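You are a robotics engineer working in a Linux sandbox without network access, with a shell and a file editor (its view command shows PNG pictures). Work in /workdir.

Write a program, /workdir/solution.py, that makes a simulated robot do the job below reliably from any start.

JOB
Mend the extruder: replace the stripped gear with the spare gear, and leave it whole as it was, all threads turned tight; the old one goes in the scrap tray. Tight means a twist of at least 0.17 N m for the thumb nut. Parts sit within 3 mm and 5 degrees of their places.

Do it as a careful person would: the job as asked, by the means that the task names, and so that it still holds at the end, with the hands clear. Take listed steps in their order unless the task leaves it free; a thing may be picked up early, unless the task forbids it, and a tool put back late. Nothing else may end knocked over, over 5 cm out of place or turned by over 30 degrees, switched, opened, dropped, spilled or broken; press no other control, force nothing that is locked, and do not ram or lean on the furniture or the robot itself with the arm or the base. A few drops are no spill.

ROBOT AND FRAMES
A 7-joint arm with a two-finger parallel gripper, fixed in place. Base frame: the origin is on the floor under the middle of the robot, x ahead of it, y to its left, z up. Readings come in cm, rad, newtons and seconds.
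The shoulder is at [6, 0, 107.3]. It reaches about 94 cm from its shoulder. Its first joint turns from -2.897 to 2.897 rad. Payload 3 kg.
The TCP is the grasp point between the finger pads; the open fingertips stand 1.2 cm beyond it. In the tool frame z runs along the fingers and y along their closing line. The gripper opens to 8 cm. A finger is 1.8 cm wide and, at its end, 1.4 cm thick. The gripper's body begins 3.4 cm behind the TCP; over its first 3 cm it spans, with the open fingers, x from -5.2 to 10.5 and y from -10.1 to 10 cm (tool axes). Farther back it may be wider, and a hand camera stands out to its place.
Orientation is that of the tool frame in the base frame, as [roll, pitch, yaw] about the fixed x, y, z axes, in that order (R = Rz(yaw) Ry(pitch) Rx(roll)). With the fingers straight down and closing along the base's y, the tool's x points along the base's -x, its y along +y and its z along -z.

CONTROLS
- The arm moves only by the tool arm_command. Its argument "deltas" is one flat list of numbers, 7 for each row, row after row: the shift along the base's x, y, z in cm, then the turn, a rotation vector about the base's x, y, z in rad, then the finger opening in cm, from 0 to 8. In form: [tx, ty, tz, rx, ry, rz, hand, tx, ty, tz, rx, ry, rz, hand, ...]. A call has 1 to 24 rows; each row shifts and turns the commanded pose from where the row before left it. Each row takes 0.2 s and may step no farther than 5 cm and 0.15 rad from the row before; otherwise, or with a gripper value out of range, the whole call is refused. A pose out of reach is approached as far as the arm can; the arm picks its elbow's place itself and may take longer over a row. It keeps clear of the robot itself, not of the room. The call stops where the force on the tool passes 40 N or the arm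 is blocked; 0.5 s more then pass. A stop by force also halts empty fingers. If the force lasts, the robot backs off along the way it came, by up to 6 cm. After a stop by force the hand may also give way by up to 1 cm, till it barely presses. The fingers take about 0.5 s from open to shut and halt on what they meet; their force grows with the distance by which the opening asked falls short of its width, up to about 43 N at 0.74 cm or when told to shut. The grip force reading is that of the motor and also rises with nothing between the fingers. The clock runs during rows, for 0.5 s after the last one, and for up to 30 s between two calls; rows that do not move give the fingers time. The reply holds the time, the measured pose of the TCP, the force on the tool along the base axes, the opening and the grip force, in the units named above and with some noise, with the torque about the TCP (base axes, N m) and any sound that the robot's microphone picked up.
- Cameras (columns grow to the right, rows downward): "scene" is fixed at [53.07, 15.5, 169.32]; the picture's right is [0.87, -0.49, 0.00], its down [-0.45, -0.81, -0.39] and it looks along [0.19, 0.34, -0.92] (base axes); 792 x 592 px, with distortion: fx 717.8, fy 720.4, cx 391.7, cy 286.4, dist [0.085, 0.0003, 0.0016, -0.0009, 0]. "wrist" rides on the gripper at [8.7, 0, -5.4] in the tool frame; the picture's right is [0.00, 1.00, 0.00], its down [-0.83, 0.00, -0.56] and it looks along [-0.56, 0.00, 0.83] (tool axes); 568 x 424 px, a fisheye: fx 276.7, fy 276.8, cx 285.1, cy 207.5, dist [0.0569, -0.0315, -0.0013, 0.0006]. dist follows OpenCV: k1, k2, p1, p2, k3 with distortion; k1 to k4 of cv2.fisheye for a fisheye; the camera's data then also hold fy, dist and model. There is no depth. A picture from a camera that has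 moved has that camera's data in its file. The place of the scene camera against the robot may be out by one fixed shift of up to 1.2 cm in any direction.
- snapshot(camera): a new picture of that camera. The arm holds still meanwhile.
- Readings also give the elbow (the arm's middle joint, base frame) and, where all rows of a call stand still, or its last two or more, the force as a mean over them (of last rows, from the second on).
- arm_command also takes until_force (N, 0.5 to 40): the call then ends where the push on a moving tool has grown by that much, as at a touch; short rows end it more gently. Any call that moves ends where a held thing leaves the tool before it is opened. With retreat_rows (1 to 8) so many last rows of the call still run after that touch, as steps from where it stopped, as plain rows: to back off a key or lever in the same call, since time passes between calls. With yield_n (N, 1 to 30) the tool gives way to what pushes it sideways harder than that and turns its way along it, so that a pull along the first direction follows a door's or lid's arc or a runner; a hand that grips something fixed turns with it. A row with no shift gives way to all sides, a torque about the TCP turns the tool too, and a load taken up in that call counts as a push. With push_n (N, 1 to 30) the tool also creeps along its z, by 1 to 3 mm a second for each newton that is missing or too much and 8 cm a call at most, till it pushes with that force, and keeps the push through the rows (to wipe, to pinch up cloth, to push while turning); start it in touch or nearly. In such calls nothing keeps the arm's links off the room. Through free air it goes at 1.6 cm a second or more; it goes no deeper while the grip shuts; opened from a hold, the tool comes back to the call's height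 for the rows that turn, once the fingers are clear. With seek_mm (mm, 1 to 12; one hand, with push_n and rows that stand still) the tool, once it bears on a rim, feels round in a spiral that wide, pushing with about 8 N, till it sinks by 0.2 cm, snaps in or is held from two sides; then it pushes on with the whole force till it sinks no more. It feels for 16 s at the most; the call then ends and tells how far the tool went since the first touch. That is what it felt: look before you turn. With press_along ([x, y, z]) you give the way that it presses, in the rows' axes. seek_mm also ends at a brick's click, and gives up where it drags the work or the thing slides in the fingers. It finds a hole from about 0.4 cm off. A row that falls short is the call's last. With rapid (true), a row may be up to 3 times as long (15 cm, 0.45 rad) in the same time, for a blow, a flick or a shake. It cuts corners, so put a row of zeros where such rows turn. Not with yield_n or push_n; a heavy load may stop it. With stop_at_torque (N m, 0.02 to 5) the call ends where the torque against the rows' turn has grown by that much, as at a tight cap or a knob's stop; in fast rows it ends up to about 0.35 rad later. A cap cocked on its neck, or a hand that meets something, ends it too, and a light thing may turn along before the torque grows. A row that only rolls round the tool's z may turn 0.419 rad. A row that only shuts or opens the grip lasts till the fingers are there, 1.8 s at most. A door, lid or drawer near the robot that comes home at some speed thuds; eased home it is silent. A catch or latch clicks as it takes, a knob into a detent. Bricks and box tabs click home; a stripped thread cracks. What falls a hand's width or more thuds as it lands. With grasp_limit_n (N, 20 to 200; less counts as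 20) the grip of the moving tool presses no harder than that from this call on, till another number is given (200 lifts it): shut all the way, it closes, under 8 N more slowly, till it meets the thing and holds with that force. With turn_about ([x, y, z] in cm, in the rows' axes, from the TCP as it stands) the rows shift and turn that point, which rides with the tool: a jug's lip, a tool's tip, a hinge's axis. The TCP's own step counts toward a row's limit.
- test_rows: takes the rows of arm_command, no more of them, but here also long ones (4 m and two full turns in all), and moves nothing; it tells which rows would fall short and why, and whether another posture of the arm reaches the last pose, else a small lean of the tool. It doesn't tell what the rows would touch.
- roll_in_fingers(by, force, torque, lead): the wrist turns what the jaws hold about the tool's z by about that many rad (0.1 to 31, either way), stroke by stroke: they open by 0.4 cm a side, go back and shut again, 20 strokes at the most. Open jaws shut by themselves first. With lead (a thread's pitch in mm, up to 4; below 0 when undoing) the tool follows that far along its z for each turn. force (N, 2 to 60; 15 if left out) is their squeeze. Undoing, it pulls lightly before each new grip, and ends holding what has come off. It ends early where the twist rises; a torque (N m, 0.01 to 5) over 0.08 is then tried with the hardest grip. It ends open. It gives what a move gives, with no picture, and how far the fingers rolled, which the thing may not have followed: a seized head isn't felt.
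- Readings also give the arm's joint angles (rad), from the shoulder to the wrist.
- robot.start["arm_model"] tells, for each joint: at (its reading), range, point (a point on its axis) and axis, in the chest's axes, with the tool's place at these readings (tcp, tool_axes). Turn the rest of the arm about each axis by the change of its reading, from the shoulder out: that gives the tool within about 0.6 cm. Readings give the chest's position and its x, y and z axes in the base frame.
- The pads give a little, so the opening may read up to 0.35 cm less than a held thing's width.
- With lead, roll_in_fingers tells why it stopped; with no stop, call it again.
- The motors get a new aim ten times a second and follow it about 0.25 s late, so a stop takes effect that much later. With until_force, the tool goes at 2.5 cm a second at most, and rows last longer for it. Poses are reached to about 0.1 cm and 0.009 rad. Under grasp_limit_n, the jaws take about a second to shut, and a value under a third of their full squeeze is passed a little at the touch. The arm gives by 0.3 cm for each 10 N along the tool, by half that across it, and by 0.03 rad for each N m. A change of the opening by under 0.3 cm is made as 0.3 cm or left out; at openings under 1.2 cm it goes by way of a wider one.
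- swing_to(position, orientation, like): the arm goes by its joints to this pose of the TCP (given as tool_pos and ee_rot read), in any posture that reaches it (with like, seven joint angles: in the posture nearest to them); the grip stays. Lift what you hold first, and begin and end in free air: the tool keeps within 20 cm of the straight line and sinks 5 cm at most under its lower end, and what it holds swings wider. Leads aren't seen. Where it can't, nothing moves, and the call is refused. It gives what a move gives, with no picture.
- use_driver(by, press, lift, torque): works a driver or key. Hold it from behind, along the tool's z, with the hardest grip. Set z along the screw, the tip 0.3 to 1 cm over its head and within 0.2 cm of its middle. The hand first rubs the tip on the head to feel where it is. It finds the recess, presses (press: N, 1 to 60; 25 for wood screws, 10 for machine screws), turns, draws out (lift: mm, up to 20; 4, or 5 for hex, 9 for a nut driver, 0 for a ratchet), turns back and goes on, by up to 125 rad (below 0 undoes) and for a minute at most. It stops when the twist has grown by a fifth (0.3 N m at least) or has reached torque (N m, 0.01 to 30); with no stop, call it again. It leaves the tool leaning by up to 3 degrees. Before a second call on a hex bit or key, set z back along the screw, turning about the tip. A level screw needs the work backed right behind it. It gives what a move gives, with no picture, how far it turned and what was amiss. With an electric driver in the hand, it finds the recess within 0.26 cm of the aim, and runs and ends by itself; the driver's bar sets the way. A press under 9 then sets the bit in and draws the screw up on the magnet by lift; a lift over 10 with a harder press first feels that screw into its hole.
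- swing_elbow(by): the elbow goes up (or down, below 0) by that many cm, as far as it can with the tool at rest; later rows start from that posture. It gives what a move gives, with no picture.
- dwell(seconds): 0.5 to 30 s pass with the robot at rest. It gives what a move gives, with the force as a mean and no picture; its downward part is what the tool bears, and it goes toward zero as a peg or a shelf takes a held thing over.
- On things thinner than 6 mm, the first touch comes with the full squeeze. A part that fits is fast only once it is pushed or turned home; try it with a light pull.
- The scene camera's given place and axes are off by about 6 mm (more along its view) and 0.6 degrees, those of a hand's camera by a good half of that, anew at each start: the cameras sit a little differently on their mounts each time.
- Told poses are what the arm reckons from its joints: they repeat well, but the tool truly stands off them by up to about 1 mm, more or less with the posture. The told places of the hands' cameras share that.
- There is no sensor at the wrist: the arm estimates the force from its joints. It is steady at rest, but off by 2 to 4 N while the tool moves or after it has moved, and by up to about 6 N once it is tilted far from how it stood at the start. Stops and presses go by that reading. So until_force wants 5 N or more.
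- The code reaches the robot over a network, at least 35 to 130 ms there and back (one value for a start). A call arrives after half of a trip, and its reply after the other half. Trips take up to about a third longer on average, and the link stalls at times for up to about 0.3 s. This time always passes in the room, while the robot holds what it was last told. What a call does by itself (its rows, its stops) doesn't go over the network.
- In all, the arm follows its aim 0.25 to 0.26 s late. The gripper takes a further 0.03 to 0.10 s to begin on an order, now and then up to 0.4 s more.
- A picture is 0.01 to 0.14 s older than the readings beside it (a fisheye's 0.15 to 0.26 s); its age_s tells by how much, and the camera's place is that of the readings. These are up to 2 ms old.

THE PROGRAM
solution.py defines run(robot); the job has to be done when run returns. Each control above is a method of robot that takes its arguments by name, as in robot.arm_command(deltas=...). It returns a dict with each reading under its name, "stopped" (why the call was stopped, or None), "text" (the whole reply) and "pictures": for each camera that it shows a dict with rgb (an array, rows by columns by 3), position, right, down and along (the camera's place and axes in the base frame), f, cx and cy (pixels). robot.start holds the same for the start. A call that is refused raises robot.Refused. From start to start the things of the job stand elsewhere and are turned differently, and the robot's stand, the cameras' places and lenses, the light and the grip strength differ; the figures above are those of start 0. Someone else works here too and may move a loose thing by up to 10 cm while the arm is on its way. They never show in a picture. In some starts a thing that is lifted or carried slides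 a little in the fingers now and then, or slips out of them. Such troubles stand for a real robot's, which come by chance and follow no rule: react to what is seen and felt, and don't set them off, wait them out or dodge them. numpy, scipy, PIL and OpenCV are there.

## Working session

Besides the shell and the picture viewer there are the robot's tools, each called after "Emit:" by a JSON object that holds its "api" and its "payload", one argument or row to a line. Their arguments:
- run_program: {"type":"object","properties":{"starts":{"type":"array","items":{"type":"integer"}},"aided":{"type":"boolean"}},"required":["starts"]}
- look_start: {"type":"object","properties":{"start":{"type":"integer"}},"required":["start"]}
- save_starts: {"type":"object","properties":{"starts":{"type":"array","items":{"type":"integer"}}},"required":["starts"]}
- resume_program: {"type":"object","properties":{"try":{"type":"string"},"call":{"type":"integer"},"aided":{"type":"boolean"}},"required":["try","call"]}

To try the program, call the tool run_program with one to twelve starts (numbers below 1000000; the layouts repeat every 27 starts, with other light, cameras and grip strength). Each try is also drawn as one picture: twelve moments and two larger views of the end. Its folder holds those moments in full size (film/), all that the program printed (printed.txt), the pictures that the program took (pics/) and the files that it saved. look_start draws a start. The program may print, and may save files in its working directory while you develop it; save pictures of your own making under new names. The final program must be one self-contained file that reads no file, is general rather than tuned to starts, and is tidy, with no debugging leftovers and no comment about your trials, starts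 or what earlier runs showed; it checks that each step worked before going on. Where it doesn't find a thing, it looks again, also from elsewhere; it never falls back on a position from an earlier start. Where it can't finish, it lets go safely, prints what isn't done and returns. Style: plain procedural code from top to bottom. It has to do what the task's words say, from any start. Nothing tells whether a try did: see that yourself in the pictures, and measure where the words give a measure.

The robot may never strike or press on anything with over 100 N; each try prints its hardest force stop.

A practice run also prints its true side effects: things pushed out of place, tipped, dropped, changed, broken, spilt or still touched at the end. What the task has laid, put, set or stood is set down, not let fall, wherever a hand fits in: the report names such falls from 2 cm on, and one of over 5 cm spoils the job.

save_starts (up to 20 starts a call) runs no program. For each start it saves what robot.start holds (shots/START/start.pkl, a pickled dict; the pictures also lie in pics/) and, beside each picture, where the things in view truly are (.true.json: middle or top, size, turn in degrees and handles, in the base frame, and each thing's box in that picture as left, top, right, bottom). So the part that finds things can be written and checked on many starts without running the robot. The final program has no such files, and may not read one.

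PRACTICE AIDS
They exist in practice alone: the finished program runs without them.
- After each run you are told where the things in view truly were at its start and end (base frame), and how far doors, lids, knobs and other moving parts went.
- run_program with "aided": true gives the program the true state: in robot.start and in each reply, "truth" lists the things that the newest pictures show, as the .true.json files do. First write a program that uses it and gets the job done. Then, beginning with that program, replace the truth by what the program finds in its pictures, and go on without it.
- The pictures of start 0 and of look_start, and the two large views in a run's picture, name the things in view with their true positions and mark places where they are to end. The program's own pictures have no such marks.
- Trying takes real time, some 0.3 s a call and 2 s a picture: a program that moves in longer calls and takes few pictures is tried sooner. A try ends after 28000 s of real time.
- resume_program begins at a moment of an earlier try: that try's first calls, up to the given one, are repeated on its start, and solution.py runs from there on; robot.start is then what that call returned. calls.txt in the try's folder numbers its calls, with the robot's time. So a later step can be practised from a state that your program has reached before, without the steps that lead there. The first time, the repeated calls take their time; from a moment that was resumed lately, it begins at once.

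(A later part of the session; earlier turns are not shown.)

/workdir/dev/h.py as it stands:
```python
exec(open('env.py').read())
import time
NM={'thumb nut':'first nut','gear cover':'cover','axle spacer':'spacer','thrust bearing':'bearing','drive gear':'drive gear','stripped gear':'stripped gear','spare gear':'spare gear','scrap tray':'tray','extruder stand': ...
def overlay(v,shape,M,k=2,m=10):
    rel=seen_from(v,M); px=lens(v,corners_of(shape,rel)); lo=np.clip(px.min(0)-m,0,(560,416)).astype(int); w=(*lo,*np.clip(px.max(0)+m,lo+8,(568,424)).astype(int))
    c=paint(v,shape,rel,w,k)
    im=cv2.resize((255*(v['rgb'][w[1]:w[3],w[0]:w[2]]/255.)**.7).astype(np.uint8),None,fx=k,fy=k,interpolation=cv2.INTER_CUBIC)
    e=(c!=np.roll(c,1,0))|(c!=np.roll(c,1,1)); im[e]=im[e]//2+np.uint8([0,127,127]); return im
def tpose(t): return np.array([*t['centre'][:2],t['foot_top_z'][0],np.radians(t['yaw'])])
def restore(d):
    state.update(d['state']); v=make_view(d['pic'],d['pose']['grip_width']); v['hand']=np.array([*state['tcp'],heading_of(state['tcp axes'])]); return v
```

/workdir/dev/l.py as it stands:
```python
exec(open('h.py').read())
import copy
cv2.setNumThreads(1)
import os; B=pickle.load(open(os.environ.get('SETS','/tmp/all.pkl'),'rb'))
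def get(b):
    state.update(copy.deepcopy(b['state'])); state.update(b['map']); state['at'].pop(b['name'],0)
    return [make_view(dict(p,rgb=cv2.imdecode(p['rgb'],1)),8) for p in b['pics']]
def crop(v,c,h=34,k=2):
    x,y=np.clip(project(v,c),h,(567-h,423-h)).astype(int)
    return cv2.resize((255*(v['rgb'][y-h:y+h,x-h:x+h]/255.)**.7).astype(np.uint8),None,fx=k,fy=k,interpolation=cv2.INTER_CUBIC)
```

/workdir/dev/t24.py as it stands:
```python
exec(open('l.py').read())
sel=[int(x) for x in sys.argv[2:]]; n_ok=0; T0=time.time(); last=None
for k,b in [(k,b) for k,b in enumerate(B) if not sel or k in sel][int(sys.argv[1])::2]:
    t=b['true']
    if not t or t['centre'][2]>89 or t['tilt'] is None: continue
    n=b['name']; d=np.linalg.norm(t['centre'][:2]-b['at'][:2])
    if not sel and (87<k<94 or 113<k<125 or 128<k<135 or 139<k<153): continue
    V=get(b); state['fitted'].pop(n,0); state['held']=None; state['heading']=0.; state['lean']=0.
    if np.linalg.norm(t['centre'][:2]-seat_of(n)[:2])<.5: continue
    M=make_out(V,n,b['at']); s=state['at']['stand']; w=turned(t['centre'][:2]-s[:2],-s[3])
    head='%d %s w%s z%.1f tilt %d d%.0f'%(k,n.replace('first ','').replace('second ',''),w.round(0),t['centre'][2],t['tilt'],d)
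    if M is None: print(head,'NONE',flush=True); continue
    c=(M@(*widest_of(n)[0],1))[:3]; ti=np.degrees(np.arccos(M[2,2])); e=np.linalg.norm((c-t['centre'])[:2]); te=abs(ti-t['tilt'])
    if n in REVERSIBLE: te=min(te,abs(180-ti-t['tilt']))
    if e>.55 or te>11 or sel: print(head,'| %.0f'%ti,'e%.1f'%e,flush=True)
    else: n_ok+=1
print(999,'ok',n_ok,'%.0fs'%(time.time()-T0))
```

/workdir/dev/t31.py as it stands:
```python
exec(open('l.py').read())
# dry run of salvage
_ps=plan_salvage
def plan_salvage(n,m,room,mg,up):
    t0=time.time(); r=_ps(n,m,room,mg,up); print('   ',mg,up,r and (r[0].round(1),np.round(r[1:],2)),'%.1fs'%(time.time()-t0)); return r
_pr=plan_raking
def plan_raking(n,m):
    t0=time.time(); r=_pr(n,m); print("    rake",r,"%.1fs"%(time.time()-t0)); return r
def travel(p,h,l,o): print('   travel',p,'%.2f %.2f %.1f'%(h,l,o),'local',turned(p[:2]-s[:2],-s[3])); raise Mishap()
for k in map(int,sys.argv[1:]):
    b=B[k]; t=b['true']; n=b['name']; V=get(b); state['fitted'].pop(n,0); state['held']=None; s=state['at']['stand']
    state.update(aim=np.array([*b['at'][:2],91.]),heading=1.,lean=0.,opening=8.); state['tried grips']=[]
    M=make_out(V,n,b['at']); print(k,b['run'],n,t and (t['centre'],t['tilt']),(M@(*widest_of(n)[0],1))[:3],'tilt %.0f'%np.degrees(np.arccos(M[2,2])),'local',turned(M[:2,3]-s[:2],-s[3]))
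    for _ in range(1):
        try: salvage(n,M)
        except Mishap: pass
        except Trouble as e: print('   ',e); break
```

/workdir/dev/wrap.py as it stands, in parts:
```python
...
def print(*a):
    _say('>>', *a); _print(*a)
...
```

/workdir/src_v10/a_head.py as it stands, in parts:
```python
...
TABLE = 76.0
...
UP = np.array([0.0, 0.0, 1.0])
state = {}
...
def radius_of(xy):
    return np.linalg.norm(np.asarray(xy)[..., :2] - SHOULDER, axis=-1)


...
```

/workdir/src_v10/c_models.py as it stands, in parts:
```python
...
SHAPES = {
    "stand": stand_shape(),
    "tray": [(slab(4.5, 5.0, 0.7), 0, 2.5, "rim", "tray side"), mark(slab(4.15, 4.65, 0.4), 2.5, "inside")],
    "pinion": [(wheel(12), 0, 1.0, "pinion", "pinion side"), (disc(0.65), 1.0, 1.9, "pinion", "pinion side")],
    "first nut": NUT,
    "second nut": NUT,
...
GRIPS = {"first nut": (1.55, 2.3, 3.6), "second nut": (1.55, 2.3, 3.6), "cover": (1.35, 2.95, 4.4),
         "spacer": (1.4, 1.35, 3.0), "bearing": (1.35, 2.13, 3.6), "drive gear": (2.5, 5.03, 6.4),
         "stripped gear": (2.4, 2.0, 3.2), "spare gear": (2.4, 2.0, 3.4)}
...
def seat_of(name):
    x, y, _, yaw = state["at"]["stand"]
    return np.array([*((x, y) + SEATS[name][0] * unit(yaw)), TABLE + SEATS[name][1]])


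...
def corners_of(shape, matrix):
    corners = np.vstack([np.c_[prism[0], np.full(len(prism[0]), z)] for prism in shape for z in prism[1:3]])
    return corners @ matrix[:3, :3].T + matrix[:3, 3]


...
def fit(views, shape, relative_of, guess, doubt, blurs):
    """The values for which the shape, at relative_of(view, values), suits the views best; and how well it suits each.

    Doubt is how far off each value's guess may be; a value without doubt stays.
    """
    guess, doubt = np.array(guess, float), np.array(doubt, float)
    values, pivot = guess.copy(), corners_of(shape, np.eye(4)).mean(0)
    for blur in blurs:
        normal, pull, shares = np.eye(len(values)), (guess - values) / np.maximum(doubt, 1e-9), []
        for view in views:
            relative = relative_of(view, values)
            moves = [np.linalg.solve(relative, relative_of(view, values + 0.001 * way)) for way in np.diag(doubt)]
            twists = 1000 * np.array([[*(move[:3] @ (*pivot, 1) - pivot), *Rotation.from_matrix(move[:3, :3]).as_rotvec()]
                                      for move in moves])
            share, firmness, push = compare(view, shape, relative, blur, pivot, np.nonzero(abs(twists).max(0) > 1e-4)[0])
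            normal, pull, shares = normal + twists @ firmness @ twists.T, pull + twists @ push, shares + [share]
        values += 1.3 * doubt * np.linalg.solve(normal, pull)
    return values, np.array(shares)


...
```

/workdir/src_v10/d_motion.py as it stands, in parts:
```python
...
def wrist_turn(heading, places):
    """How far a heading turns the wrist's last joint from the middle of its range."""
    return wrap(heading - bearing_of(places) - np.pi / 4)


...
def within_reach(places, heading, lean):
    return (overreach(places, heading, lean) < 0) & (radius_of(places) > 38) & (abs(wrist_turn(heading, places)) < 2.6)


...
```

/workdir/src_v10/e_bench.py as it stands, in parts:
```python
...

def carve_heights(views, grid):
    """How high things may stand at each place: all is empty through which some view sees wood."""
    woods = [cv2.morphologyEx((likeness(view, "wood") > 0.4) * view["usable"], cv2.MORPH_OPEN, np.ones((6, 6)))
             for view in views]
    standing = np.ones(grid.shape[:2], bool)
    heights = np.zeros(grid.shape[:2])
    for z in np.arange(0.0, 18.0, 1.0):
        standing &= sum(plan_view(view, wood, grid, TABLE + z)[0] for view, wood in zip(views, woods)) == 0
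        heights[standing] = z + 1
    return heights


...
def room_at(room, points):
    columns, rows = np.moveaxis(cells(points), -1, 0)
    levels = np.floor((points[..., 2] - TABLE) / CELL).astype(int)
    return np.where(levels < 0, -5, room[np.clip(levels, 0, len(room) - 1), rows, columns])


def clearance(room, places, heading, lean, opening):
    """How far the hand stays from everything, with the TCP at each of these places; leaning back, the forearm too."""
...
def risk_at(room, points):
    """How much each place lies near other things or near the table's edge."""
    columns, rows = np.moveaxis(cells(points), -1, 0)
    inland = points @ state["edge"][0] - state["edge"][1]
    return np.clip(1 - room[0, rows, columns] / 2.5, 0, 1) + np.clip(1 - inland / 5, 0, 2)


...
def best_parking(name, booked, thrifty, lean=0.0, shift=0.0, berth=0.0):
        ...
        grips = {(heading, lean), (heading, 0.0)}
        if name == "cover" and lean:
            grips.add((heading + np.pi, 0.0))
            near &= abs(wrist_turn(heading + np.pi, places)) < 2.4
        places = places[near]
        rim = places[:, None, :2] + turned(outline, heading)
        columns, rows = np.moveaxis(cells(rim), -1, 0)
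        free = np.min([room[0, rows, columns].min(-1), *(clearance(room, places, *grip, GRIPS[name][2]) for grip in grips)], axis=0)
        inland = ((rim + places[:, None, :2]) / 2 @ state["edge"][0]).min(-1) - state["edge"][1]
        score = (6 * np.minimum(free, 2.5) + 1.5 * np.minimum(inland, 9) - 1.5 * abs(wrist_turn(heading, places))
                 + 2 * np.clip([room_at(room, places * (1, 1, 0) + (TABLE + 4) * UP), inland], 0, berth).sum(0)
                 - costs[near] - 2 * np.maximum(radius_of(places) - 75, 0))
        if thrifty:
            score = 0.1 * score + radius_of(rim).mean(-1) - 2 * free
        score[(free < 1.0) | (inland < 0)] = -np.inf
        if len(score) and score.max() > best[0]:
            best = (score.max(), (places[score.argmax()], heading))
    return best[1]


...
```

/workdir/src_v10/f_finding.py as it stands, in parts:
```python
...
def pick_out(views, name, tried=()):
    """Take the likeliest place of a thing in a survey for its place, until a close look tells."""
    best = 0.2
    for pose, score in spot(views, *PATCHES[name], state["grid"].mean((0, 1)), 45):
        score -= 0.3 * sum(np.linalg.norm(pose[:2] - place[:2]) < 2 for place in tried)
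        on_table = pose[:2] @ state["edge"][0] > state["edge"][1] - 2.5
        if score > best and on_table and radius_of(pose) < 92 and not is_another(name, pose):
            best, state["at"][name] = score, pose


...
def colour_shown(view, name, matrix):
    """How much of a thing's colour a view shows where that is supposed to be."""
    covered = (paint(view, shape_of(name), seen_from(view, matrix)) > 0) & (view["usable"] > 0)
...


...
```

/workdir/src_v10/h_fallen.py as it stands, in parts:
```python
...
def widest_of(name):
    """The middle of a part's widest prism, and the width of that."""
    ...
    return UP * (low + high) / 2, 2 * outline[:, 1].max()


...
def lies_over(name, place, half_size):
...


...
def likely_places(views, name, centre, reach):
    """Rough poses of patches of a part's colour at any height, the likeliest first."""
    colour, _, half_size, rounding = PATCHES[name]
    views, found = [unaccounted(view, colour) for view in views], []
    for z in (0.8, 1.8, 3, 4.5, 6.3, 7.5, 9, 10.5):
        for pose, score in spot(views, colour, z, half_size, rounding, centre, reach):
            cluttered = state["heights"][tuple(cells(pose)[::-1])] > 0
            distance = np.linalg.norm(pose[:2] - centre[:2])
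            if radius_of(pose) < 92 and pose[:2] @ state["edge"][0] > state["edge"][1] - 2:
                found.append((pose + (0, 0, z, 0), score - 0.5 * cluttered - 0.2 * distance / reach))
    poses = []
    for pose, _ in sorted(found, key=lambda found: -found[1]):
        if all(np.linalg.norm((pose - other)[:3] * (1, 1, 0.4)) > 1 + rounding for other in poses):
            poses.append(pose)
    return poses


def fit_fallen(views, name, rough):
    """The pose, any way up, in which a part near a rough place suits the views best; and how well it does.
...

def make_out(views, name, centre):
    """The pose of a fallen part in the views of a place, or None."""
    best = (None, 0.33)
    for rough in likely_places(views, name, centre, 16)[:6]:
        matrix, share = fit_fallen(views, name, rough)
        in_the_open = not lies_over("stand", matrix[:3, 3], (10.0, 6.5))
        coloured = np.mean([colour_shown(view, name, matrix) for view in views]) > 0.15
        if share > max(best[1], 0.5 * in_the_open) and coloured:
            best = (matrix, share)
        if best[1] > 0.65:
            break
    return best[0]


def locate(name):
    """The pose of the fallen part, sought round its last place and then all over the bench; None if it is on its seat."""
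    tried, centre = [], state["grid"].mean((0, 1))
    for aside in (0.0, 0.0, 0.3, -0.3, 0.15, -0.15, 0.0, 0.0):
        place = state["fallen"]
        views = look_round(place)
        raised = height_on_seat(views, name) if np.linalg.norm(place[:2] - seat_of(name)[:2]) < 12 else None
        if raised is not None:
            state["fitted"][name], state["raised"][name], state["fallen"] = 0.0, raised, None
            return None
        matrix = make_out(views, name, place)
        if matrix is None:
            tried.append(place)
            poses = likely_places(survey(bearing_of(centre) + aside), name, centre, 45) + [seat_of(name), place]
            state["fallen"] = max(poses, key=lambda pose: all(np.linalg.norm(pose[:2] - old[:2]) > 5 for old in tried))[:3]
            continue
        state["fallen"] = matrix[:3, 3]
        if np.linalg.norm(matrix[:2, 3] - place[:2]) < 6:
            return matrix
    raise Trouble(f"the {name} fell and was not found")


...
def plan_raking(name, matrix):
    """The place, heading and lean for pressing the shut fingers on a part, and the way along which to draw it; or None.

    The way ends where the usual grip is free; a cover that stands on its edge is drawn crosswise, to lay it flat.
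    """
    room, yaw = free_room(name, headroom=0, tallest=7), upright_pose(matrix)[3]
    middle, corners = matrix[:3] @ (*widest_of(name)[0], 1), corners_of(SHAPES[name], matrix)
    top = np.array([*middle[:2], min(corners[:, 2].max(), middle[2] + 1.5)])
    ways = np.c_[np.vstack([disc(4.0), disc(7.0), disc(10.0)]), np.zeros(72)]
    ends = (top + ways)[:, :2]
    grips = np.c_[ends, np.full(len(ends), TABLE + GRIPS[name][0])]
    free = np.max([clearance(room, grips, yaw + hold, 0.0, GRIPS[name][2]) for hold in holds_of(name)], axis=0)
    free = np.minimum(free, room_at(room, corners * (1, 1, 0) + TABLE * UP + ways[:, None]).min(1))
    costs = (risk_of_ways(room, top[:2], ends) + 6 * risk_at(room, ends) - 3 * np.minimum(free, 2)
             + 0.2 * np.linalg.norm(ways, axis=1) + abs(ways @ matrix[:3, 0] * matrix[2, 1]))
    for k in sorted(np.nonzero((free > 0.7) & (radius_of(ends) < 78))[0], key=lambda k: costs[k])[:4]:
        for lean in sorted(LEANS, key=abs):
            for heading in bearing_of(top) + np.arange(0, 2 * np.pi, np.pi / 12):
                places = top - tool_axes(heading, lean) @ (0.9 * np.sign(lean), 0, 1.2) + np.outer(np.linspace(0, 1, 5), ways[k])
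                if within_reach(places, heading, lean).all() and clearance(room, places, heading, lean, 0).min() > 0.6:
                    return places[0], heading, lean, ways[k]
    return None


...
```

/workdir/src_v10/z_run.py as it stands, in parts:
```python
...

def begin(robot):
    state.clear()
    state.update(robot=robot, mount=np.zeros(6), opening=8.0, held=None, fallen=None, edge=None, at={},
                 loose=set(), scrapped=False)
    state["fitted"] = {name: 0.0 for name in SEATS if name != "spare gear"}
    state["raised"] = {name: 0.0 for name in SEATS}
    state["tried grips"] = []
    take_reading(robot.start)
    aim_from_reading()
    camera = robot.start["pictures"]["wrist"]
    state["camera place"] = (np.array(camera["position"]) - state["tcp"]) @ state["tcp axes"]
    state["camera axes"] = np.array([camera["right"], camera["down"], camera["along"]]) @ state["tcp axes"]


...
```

```bash
cd /workdir/dev && export OMP_NUM_THREADS=1 OPENBLAS_NUM_THREADS=1 && SETS=/tmp/s33.pkl python3 t31.py 3 5 31 32; cat > /tmp/e.py <<'E'
exec(open('l.py').read())
for k in (3,5,14,31):
    b=B[k]; get(b); e=state['edge']; print(k,e,'inland',np.array(b['true']['centre'][:2])@e[0]-e[1], state['at'])
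E
SETS=/tmp/s33.pkl python3 /tmp/e.py
```

```text
3 033_start270 cover ([66.4, 29.6, 76.4], 0) [66.52 29.5  76.45] tilt 2 local [ 7.55 -7.8 ]
    rake (array([66.85, 29.66, 78.36]), np.float64(0.4535373379676682), np.float64(0.4), array([-1.81, -6.76,  0.  ])) 0.1s
   travel [66.85 29.66 79.86] 0.45 0.40 0.0 local [ 7.63 -7.44]
5 033_start270 cover ([62.0, 28.6, 76.4], 0) [62.05 28.5  76.4 ] tilt 180 local [  5.46 -11.88]
    rake (array([62.05, 28.5 , 78.01]), np.float64(0.47036864196888506), np.float64(0.0), array([-3.46, -2.  ,  0.  ])) 0.1s
   travel [62.05 28.5  79.51] 0.47 0.00 0.0 local [  5.46 -11.88]
31 033_start285 cover ([33.6, 61.2, 76.4], 0) [33.66 61.29 76.41] tilt 0 local [-2.65 -7.7 ]
    rake None 0.1s
    0.4 0 (array([28.6, 65.8, 77.6]), array([ 2.49, -0.45,  4.4 ,  1.  ])) 0.1s
   travel [28.64 65.75 80.59] 2.49 -0.45 4.4 local [-9.34 -8.25]
32 033_start285 cover ([25.7, 59.2, 76.4], 0) [25.72 59.28 76.42] tilt 180 local [ -6.67 -14.84]
    rake (array([25.72, 59.28, 78.04]), np.float64(1.2497246277541745), np.float64(0.0), array([-3.46, -2.  ,  0.  ])) 0.1s
   travel [25.72 59.28 79.54] 1.25 0.00 0.0 local [ -6.67 -14.84]
3 (array([0.7 , 0.72]), np.float64(65.3944709431454)) inland 2.1556616006458995 {'stand': array([67.7 , 40.28, 76.  ,  5.4 ]), 'tray': array([56.07, 56.61, 76.  ,  0.19]), 'spare gear': array([47.26, 52.86, 76.  ,  0.61]), 'first nut': array([56.55, 37.27, 76.  , -0.  ]), 'second nut': array([68.75, 25.35, 76.  ,  4.72])}
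5 (array([0.7 , 0.72]), np.float64(65.3944709431454)) inland -1.632223604974854 {'stand': array([67.7 , 40.28, 76.  ,  5.4 ]), 'tray': array([56.07, 56.61, 76.  ,  0.19]), 'spare gear': array([47.26, 52.86, 76.  ,  0.61]), 'first nut': array([56.55, 37.27, 76.  , -0.  ]), 'second nut': array([68.75, 25.35, 76.  ,  4.72])}
14 (array([0.7 , 0.71]), np.float64(66.14262114731035)) inland -0.8747546853166597 {'stand': array([57.01, 58.01, 76.  ,  5.54]), 'spare gear': array([63.76, 43.87, 76.  ,  0.84]), 'tray': array([39.64, 66.48, 76.  ,  2.36]), 'first nut': array([41.36, 56.51, 76.  ,  0.  ]), 'second nut': array([64.77, 35.81, 76.  ,  4.07]), 'cover': array([72.01, 39.06, 76.  ,  4.71]), 'spacer': array([65.41, 39.56, 76.  ,  4.97]), 'bearing': array([47.85, 51.33, 76.  ,  3.93]), 'drive gear': array([54.88, 44.3 , 76.  ,  3.93])}
31 (array([0.71, 0.71]), np.float64(50.53478515969435)) inland 16.53181031628459 {'stand': array([41.06, 64.67, 76.  ,  5.47]), 'spare gear': array([52.59, 34.33, 76.  ,  0.08]), 'tray': array([32.93, 46.61, 76.  ,  0.77]), 'first nut': array([31.52, 58.31, 76.  , -0.  ]), 'second nut': array([39.45, 51.13, 76.  ,  3.78])}
```

```bash
cd /workdir && python3 - <<'E'
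import re
def sub(f,a,b):
    s=open(f).read(); assert s.count(a)==1,(f,a,s.count(a)); open(f,'w').write(s.replace(a,b))
sub('src/e_bench.py','''def carve_heights(views, grid):''','''def inland(points):
    """How far behind the table's edge each place lies."""
    return points[..., :2] @ state["edge"][0] - state["edge"][1]


def carve_heights(views, grid):''')
sub('src/e_bench.py','''    inland = points @ state["edge"][0] - state["edge"][1]
    return np.clip(1 - room[0, rows, columns] / 2.5, 0, 1) + np.clip(1 - inland / 5, 0, 2)''','''    return np.clip(1 - room[0, rows, columns] / 2.5, 0, 1) + np.clip(1 - inland(points) / 5, 0, 2)''')
sub('src/e_bench.py','''        inland = ((rim + places[:, None, :2]) / 2 @ state["edge"][0]).min(-1) - state["edge"][1]
        score = (6 * np.minimum(free, 2.5) + 1.5 * np.minimum(inland, 9) - 1.5 * abs(wrist_turn(heading, places))
                 + 2 * np.clip([room_at(room, places * (1, 1, 0) + (TABLE + 4) * UP), inland], 0, berth).sum(0)''','''        depth = inland((rim + places[:, None, :2]) / 2).min(-1)
        score = (6 * np.minimum(free, 2.5) + 1.5 * np.minimum(depth, 9) - 1.5 * abs(wrist_turn(heading, places))
                 + 2 * np.clip([room_at(room, places * (1, 1, 0) + (TABLE + 4) * UP), depth], 0, berth).sum(0)''')
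sub('src/e_bench.py','score[(free < 1.0) | (inland < 0)] = -np.inf','score[(free < 1.0) | (depth < 0)] = -np.inf')
sub('src/f_finding.py','''        on_table = pose[:2] @ state["edge"][0] > state["edge"][1] - 2.5
        if score > best and on_table and radius_of(pose) < 92''','''        if score > best and inland(pose) > -2.5 and radius_of(pose) < 92''')
sub('src/h_fallen.py','pose[:2] @ state["edge"][0] > state["edge"][1] - 2:','inland(pose) > -2.5:')
sub('src/h_fallen.py','(free > 0.7) & (radius_of(ends) < 78))','(free > 0.7) & (radius_of(ends) < 78) & (inland(ends) > 3))')
E
./build.sh; cd dev; cat env.py; export OMP_NUM_THREADS=1 OPENBLAS_NUM_THREADS=1;  SETS=/tmp/s33.pkl python3 t31.py 3 5 31 32
cat > t32.py <<'E'
exec(open('l.py').read())
# all candidate fits with share, height and error
for k,b in list(enumerate(B))[int(sys.argv[1])::2]:
    t=b['true']; n=b['name']
    V=get(b); state['fitted'].pop(n,0); state['held']=None; state['heading']=0.; state['lean']=0.
    if t and np.linalg.norm(t['centre'][:2]-seat_of(n)[:2])<.5: continue
    for rough in likely_places(V,n,b['at'],16)[:6]:
        M,sh=fit_fallen(V,n,rough); c=(M@(*widest_of(n)[0],1))[:3]
        e=np.linalg.norm((c-t['centre'])[:2]) if t else 99
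        col=np.mean([colour_shown(v,n,M) for v in V])
        if sh>.3: print(k,n.replace(' ','_'),'%.2f e %.1f low %.1f col %.2f open %d inl %.1f'%(sh,e,corners_of(SHAPES[n],M)[:,2].min()-TABLE,col,not lies_over("stand", M[:3, 3], (10.0, 6.5)),inland(c)),flush=True)
        if sh>.65: break
E
(SETS=/tmp/s33.pkl python3 t32.py 0 > /tmp/c0.txt; python3 t32.py 0 > /tmp/d0.txt) & (SETS=/tmp/s33.pkl python3 t32.py 1 > /tmp/c1.txt; python3 t32.py 1 > /tmp/d1.txt); wait; cat /tmp/[cd][01].txt | awk '$11==1 && $3<0.52 && $9>0.15' | sort -k3,3 | head -120
```

```text
1782 solution.py
import glob,sys
sys.path.insert(0,'/workdir/dev')
from data import *
for f in sorted(glob.glob('/workdir/src/[a-y]_*.py')): exec(compile(open(f).read(),f,'exec'),globals())
state['mount']=np.zeros(6)
state['camera place']=np.array([8.67,0,-5.34]); state['camera axes']=np.array([[0,1,0],[-.8268,0,-.5625],[-.5625,0,.8268]])
np.set_printoptions(precision=2,suppress=True,linewidth=200)
3 033_start270 cover ([66.4, 29.6, 76.4], 0) [66.52 29.5  76.45] tilt 2 local [ 7.55 -7.8 ]
    rake None 0.1s
    0.4 0 (array([59.8, 30.9, 77.6]), array([ 3.01, -0.6 ,  4.4 ,  1.  ])) 0.2s
   travel [59.8  30.94 80.64] 3.01 -0.60 4.4 local [  2.15 -12.05]
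5 033_start270 cover ([62.0, 28.6, 76.4], 0) [62.05 28.5  76.4 ] tilt 180 local [  5.46 -11.88]
    rake None 0.1s
    0.4 0 (array([61.5, 28.5, 77.6]), array([ 3.14, -0.45,  4.4 ,  1.  ])) 0.2s
   travel [61.53 28.5  80.58] 3.14 -0.45 4.4 local [  5.13 -12.28]
31 033_start285 cover ([33.6, 61.2, 76.4], 0) [33.66 61.29 76.41] tilt 0 local [-2.65 -7.7 ]
    rake None 0.2s
    0.4 0 (array([28.6, 65.8, 77.6]), array([ 2.49, -0.45,  4.4 ,  1.  ])) 0.2s
   travel [28.64 65.75 80.59] 2.49 -0.45 4.4 local [-9.34 -8.25]
32 033_start285 cover ([25.7, 59.2, 76.4], 0) [25.72 59.28 76.42] tilt 180 local [ -6.67 -14.84]
    rake (array([25.72, 59.28, 78.04]), np.float64(1.2497246277541745), np.float64(0.0), array([-3.46, -2.  ,  0.  ])) 0.1s
   travel [25.72 59.28 79.54] 1.25 0.00 0.0 local [ -6.67 -14.84]
Still running in the background as job /tmp/bash_jobs.1000/b3294ac9523c (pid 12995).
```

```bash
tail -n +20 /tmp/bash_jobs.1000/b3294ac9523c/stdout | head -130; cat /tmp/bash_jobs.1000/b3294ac9523c/stderr | tail; wc -l /tmp/[cd][01].txt
```

```text
   travel [28.64 65.75 80.59] 2.49 -0.45 4.4 local [-9.34 -8.25]
32 033_start285 cover ([25.7, 59.2, 76.4], 0) [25.72 59.28 76.42] tilt 180 local [ -6.67 -14.84]
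    rake (array([25.72, 59.28, 78.04]), np.float64(1.2497246277541745), np.float64(0.0), array([-3.46, -2.  ,  0.  ])) 0.1s
   travel [25.72 59.28 79.54] 1.25 0.00 0.0 local [ -6.67 -14.84]
261 bearing 0.30 e 19.9 low 8.4 col 0.33 open 1 inl 43.5
93 first_nut 0.30 e 21.5 low 6.9 col 0.17 open 1 inl 31.4
83 spacer 0.31 e 99.0 low 5.8 col 0.48 open 1 inl 20.2
89 first_nut 0.31 e 19.4 low 3.6 col 0.55 open 1 inl 39.4
83 spacer 0.32 e 99.0 low 10.1 col 0.18 open 1 inl 14.8
88 first_nut 0.32 e 19.9 low 6.6 col 0.20 open 1 inl 24.3
89 first_nut 0.32 e 17.7 low 5.2 col 0.21 open 1 inl 28.8
9 cover 0.32 e 99.0 low 3.3 col 0.19 open 1 inl 24.8
90 first_nut 0.32 e 13.1 low 4.6 col 0.33 open 1 inl 35.0
91 first_nut 0.32 e 39.2 low -0.2 col 0.16 open 1 inl 51.9
299 second_nut 0.33 e 15.3 low 6.6 col 0.18 open 1 inl 21.7
299 second_nut 0.33 e 20.4 low 7.3 col 0.16 open 1 inl 24.7
83 spacer 0.33 e 99.0 low 10.2 col 0.47 open 1 inl 16.0
223 drive_gear 0.34 e 99.0 low 2.3 col 0.40 open 1 inl 14.6
89 first_nut 0.34 e 18.7 low 0.0 col 0.47 open 1 inl 38.2
91 first_nut 0.34 e 28.9 low 9.9 col 0.22 open 1 inl 52.7
204 bearing 0.36 e 99.0 low -0.1 col 0.83 open 1 inl 3.7
91 first_nut 0.36 e 22.8 low 6.6 col 0.19 open 1 inl 31.5
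299 second_nut 0.37 e 25.6 low 9.1 col 0.30 open 1 inl 27.9
260 bearing 0.38 e 31.5 low 0.2 col 0.77 open 1 inl 34.4
85 spacer 0.38 e 99.0 low 9.7 col 0.42 open 1 inl 14.2
88 first_nut 0.38 e 16.4 low 3.0 col 0.61 open 1 inl 35.5
251 bearing 0.39 e 99.0 low 9.0 col 0.24 open 1 inl -1.0
261 bearing 0.39 e 12.9 low 7.9 col 0.44 open 1 inl 41.8
299 second_nut 0.39 e 29.8 low 9.5 col 0.30 open 1 inl 31.8
87 first_nut 0.39 e 15.0 low 6.3 col 0.18 open 1 inl 26.5
209 second_nut 0.40 e 99.0 low 6.0 col 0.21 open 1 inl 21.5
251 bearing 0.40 e 99.0 low -0.0 col 0.96 open 1 inl 25.0
88 first_nut 0.40 e 21.4 low 0.0 col 0.93 open 1 inl 27.3
92 first_nut 0.40 e 17.8 low 3.9 col 0.62 open 1 inl 42.0
222 bearing 0.42 e 99.0 low 0.0 col 0.97 open 1 inl 8.9
299 second_nut 0.42 e 20.2 low -0.0 col 0.95 open 1 inl 26.8
88 first_nut 0.42 e 11.7 low 3.4 col 0.55 open 1 inl 35.1
88 first_nut 0.42 e 18.1 low 4.7 col 0.67 open 1 inl 37.7
93 first_nut 0.42 e 17.9 low 3.8 col 0.63 open 1 inl 42.1
93 first_nut 0.42 e 21.6 low 0.5 col 0.59 open 1 inl 41.6
204 bearing 0.43 e 99.0 low 0.0 col 0.93 open 1 inl -2.8
91 first_nut 0.43 e 18.9 low 0.3 col 0.56 open 1 inl 38.5
216 spare_gear 0.45 e 99.0 low -0.1 col 0.32 open 1 inl 33.2
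222 bearing 0.45 e 99.0 low -0.0 col 0.92 open 1 inl 4.8
91 first_nut 0.45 e 21.4 low -0.0 col 0.91 open 1 inl 27.3
93 first_nut 0.45 e 16.6 low 0.3 col 0.62 open 1 inl 40.5
15 stripped_gear 0.46 e 0.1 low 0.0 col 0.35 open 1 inl -0.9
92 first_nut 0.46 e 21.4 low -0.0 col 0.90 open 1 inl 27.2
19 stripped_gear 0.47 e 0.0 low 0.0 col 0.36 open 1 inl -0.9
219 second_nut 0.47 e 99.0 low -0.0 col 0.96 open 1 inl 27.0
278 first_nut 0.47 e 0.1 low 0.0 col 0.46 open 1 inl 17.9
16 stripped_gear 0.48 e 41.4 low 2.7 col 0.29 open 1 inl 15.1
251 bearing 0.48 e 99.0 low 2.0 col 0.70 open 1 inl 34.4
260 bearing 0.48 e 37.6 low 0.0 col 0.94 open 1 inl 34.8
87 first_nut 0.48 e 11.5 low 9.2 col 0.22 open 1 inl 26.0
14 stripped_gear 0.49 e 0.1 low -0.0 col 0.31 open 1 inl -0.7
251 bearing 0.49 e 99.0 low 0.0 col 0.96 open 1 inl 17.9
89 first_nut 0.49 e 21.3 low -0.0 col 0.92 open 1 inl 27.1
90 first_nut 0.49 e 18.8 low 0.6 col 0.65 open 1 inl 38.5
82 spacer 0.50 e 99.0 low 0.0 col 0.96 open 1 inl 26.6
83 spacer 0.50 e 99.0 low -0.3 col 0.70 open 1 inl 26.8
87 first_nut 0.50 e 21.2 low 0.0 col 0.74 open 1 inl 27.0
222 bearing 0.51 e 99.0 low 0.0 col 0.50 open 1 inl 33.7
   20 /tmp/c0.txt
   21 /tmp/c1.txt
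  158 /tmp/d0.txt
  169 /tmp/d1.txt
  368 total
```

```bash
cd /workdir && python3 - <<'E'
def sub(f,a,b):
    s=open(f).read(); assert s.count(a)==1,(f,a,s.count(a)); open(f,'w').write(s.replace(a,b))
f='src/h_fallen.py'
sub(f,'''def make_out(views, name, centre):
    """The pose of a fallen part in the views of a place, or None."""''','''def make_out(views, name, centre, least_share):
    """The pose of a fallen part in the views of a place, or None. Among the extruder's parts, less of it shows."""''')
sub(f,'max(best[1], 0.5 * in_the_open)','max(best[1], least_share * in_the_open)')
sub(f,'matrix = make_out(views, name, place)','matrix = make_out(views, name, place, 0.5 - 0.015 * len(tried))')
E
sed -i 's/make_out(V,n,b\[.at.\])/make_out(V,n,b["at"],.5)/' dev/t24.py dev/t31.py
./build.sh final; python3 -m pyflakes solution.py 2>&1 | head; grep -n "print(" solution.py; awk 'length>130' solution.py | wc -l; cp -r src src_v11
```

```text
1702 solution.py
python3.13: No module named pyflakes
1626:            print(f"Trying again: {mishap}.")
1666:        print(f"Going on, although {trouble}.")
1694:        print(f"Giving up: {trouble}.")
1698:            print(f"The hand is not clear: {trouble}.")
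1702:    print("Not done: " + "; ".join(left) + "." if left else "The extruder is mended.")
4
```

```bash
cd /workdir && python3 - <<'E'
import ast,collections
s=open('solution.py').read(); t=ast.parse(s)
loads=collections.Counter(n.id for n in ast.walk(t) if isinstance(n,ast.Name) and isinstance(n.ctx,ast.Load))
for n in t.body:
    if isinstance(n,(ast.FunctionDef,ast.ClassDef)) and not loads[n.name]: print('unused',n.name)
    if isinstance(n,ast.Assign):
        for x in ast.walk(n.targets[0]):
            if isinstance(x,ast.Name) and not loads[x.id]: print('unused',x.id)
top={n.name for n in t.body if isinstance(n,ast.FunctionDef)}
for f in ast.walk(t):
    if isinstance(f,ast.FunctionDef):
        st={n.id for n in ast.walk(f) if isinstance(n,ast.Name) and isinstance(n.ctx,ast.Store)}|{a.arg for a in f.args.args}
        ld={n.id for n in ast.walk(f) if isinstance(n,ast.Name) and isinstance(n.ctx,ast.Load)}
        if st-ld-{'_'}: print(f.name,'unused',st-ld-{'_'})
        if st&top: print(f.name,'shadows',st&top)
E
grep -n "truth\|open(\|pickle\|import" solution.py; awk 'length>130{print FILENAME": "FNR": "$0}' solution.py
```

```text
unused run
fit shadows {'move'}
line shadows {'begin'}
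follow shadows {'begin'}
risk_of_ways shadows {'begin'}
turning_place shadows {'begin'}
nut_stroke shadows {'begin'}
6:import cv2
7:import numpy as np
8:from scipy import ndimage
9:from scipy.spatial.transform import Rotation
solution.py: 846:         free = np.min([room[0, rows, columns].min(-1), *(clearance(room, places, *grip, GRIPS[name][2]) for grip in grips)], axis=0)
solution.py: 1346:     usual = np.bincount(known.ravel(), (alike * view["usable"]).ravel()) / (np.bincount(known.ravel(), view["usable"].ravel()) + 1)
solution.py: 1442:     shifts, depths = np.reshape(np.meshgrid([-6.2, -3, 0, 3, 6.2] if name == "cover" else [0], np.arange(-0.4, 0.7, 0.1)), (2, -1))
solution.py: 1454:             fitting = (bite >= 0.25) & within_reach(places, heading, lean) & within_reach(places - run_up * axes[:, 2], heading, lean)
```

```bash
cd /workdir && grep -n "begin(" dev/*.py | head -5; python3 - <<'E'
def sub(f,a,b):
    s=open(f).read(); assert s.count(a)==1,(f,a,s.count(a)); open(f,'w').write(s.replace(a,b))
sub('src/z_run.py','def begin(robot):','def set_up(robot):')
sub('src/z_run.py','    begin(robot)','    set_up(robot)')
sub('src/c_models.py','''            moves = [np.linalg.solve(relative, relative_of(view, values + 0.001 * way)) for way in np.diag(doubt)]
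            twists = 1000 * np.array([[*(move[:3] @ (*pivot, 1) - pivot), *Rotation.from_matrix(move[:3, :3]).as_rotvec()]
                                      for move in moves])''','''            steps = [np.linalg.solve(relative, relative_of(view, values + 0.001 * way)) for way in np.diag(doubt)]
            twists = 1000 * np.array([[*(step[:3] @ (*pivot, 1) - pivot), *Rotation.from_matrix(step[:3, :3]).as_rotvec()]
                                      for step in steps])''')
sub('src/e_bench.py','''        free = np.min([room[0, rows, columns].min(-1), *(clearance(room, places, *grip, GRIPS[name][2]) for grip in grips)], axis=0)
''','''        for_hand = [clearance(room, places, *grip, GRIPS[name][2]) for grip in grips]
        free = np.min([room[0, rows, columns].min(-1), *for_hand], axis=0)
''')
sub('src/h_fallen.py','''    usual = np.bincount(known.ravel(), (alike * view["usable"]).ravel()) / (np.bincount(known.ravel(), view["usable"].ravel()) + 1)
''','''    areas = np.bincount(known.ravel(), view["usable"].ravel())
    usual = np.bincount(known.ravel(), (alike * view["usable"]).ravel()) / (areas + 1)
''')
sub('src/h_fallen.py','''    shifts, depths = np.reshape(np.meshgrid([-6.2, -3, 0, 3, 6.2] if name == "cover" else [0], np.arange(-0.4, 0.7, 0.1)), (2, -1))
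''','''    shifts = [-6.2, -3, 0, 3, 6.2] if name == "cover" else [0]
    shifts, depths = np.reshape(np.meshgrid(shifts, np.arange(-0.4, 0.7, 0.1)), (2, -1))
''')
sub('src/h_fallen.py','''            fitting = (bite >= 0.25) & within_reach(places, heading, lean) & within_reach(places - run_up * axes[:, 2], heading, lean)
''','''            fitting = ((bite >= 0.25) & within_reach(places, heading, lean)
                       & within_reach(places - run_up * axes[:, 2], heading, lean))
''')
E
./build.sh final; rm -rf src_v11; cp -r src src_v11; cat dev/wrap.py | head -60
```

```text
dev/e10.py:1:def begin(robot):
dev/e10.py:59:    begin(robot); get_to_know_bench(); rng = np.random.default_rng(int(abs(state['mount'][0]) * 1e6))
dev/e11.py:1:def begin(robot):
dev/e11.py:56:    begin(robot); get_to_know_bench(); rng = np.random.default_rng(int(abs(state['mount'][0]) * 1e6))
dev/e12.py:8:def begin(robot):
1706 solution.py

# ======== dev wrapper
import pickle as _pk, time as _time, traceback as _tb, sys as _sys, copy as _copy
LOG = []; _out = []
NM = {'first nut': 'thumb nut', 'second nut': 'thumb nut', 'cover': 'gear cover', 'spacer': 'axle spacer', 'bearing': 'thrust bearing', 'tray': 'scrap tray', 'stand': 'extruder stand'}
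def _stack():
    f = _sys._getframe(2); names = []
    while f:
        n = f.f_code.co_name
        if n in globals() and not n.startswith('_') and n not in ('run', 'mend', 'follow', 'bring', 'persist'): names.append(n + (':' + f.f_locals['name'] if isinstance(f.f_locals.get('name'), str) and n in ('take_off', 'pick_up', 'park', 'scrap', 'put_on', 'find') else ''))
        f = f.f_back
    return '/'.join(names[::-1])
def _say(*a):
    _out.append('%d %.0fs ' % (len(LOG) - 1, state['reading']['time_s']) + ' '.join(str(x) for x in a))
def _snap_state():
    return _copy.deepcopy({k: v for k, v in state.items() if k not in ('robot', 'reading', 'grid', 'heights')})
class Proxy:
    def __init__(s, robot):
        s._r = robot; s.start = robot.start; s.Refused = robot.Refused; LOG.append(('start', robot.start)); s.truth = robot.start.get('truth', [])
    def __getattr__(s, name):
        f = getattr(s._r, name)
        def call(**kw):
            r = f(**kw)
            q = dict(r); q['call'] = (name, kw); q.pop('text', None)
            if name == 'snapshot':
                q['state'] = _snap_state()
                q['pictures'] = {c: dict(p, rgb=cv2.imencode('.png', p['rgb'])[1]) for c, p in r['pictures'].items()}
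            for k in ('chest position', 'chest axes'): q.pop(k, None)
            LOG.append((_stack(), q))
            if r.get('truth'): s.truth = r['truth']
            odd = {k: v for k, v in r.items() if k not in _KNOWN and not k.startswith('stopped in')}
            if odd or (r.get('stopped') and 'as was asked' not in r['stopped'] and 'amount asked' not in r['stopped']): _say('!!', LOG[-1][0], r.get('stopped'), odd)
            return r
        return call
_KNOWN = ['stopped', 'text', 'time_s', 'tool_pos', 'ee_rot', 'ft_force', 'torque', 'grip_width', 'finger_force', 'joint angles', 'elbow', "joints allow a turn about the tool's z of", 'chest position', 'chest axes', 'truth', 'pictures', 'mean force', 'stops so far', 'taken']
def truth(name, near=None):
    T = [t for t in state['robot'].truth if t['name'] == NM.get(name, name) and 'centre' in t]
    if not T: return None
    t = min(T, key=lambda t: 0 if near is None else np.linalg.norm(np.array(t['centre'][:2]) - near[:2]))
    return np.array([*t['centre'][:2], t['foot_top_z'][0], np.radians(t['yaw']), t.get('tilt', 0)])
def _spy(fn, after):
    f = globals()[fn]
    def _w(*a, **k):
        r = f(*a, **k); after(r, *a, **k); return r
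    globals()[fn] = _w
_last = {}
def _a_fit(r, views, name, guess, blurs, *a): _last['share'] = r[1]
def _a_sight(r, view, name):
    p = state['at'][name]; t = truth(name, p)
    e = '' if t is None else 'err %s yaw %.1f tilt %s' % (turned(p[:2] - t[:2], -view['hand'][3]).round(2), np.degrees(wrap(p[3] - t[3], TURNS.get(name, (1e-9,))[0])), t[4])
    _say('sight', name, 'OK' if r else 'FAILED', 'z %.0f share %.2f' % (view['hand'][2], _last['share']), p.round(2), e)
_spy('fit_pose', _a_fit); _spy('sight', _a_sight)
def _tt(name, near):
    T = [t for t in state['robot'].truth if t['name'] == NM.get(name, name) and 'centre' in t]
    if not T: return ''
    t = min(T, key=lambda t: np.linalg.norm(np.array(t['centre'][:2]) - near[:2])); return 'TRUE %s foot %s tilt %s' % (t['centre'], t['foot_top_z'][0], t.get('tilt'))
def _a_share(r, *a): _last['sh'] = r
_spy('share_of', _a_share)
_spy('height_on_seat', lambda r, v, name: _say('onseat', name, len(v), r if r is None else round(r, 2), 'share %.2f' % _last['sh'], _tt(name, seat_of(name))))
_spy('fit_fallen', lambda r, v, name, p: _say('fallen?', name, p.round(1), '->', (r[0] @ (*widest_of(name)[0], 1))[:3].round(1), 'tilt %.0f share %.2f' % (np.degrees(np.arccos(r[0][2, 2])), r[1]), _tt(name, p)))
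```

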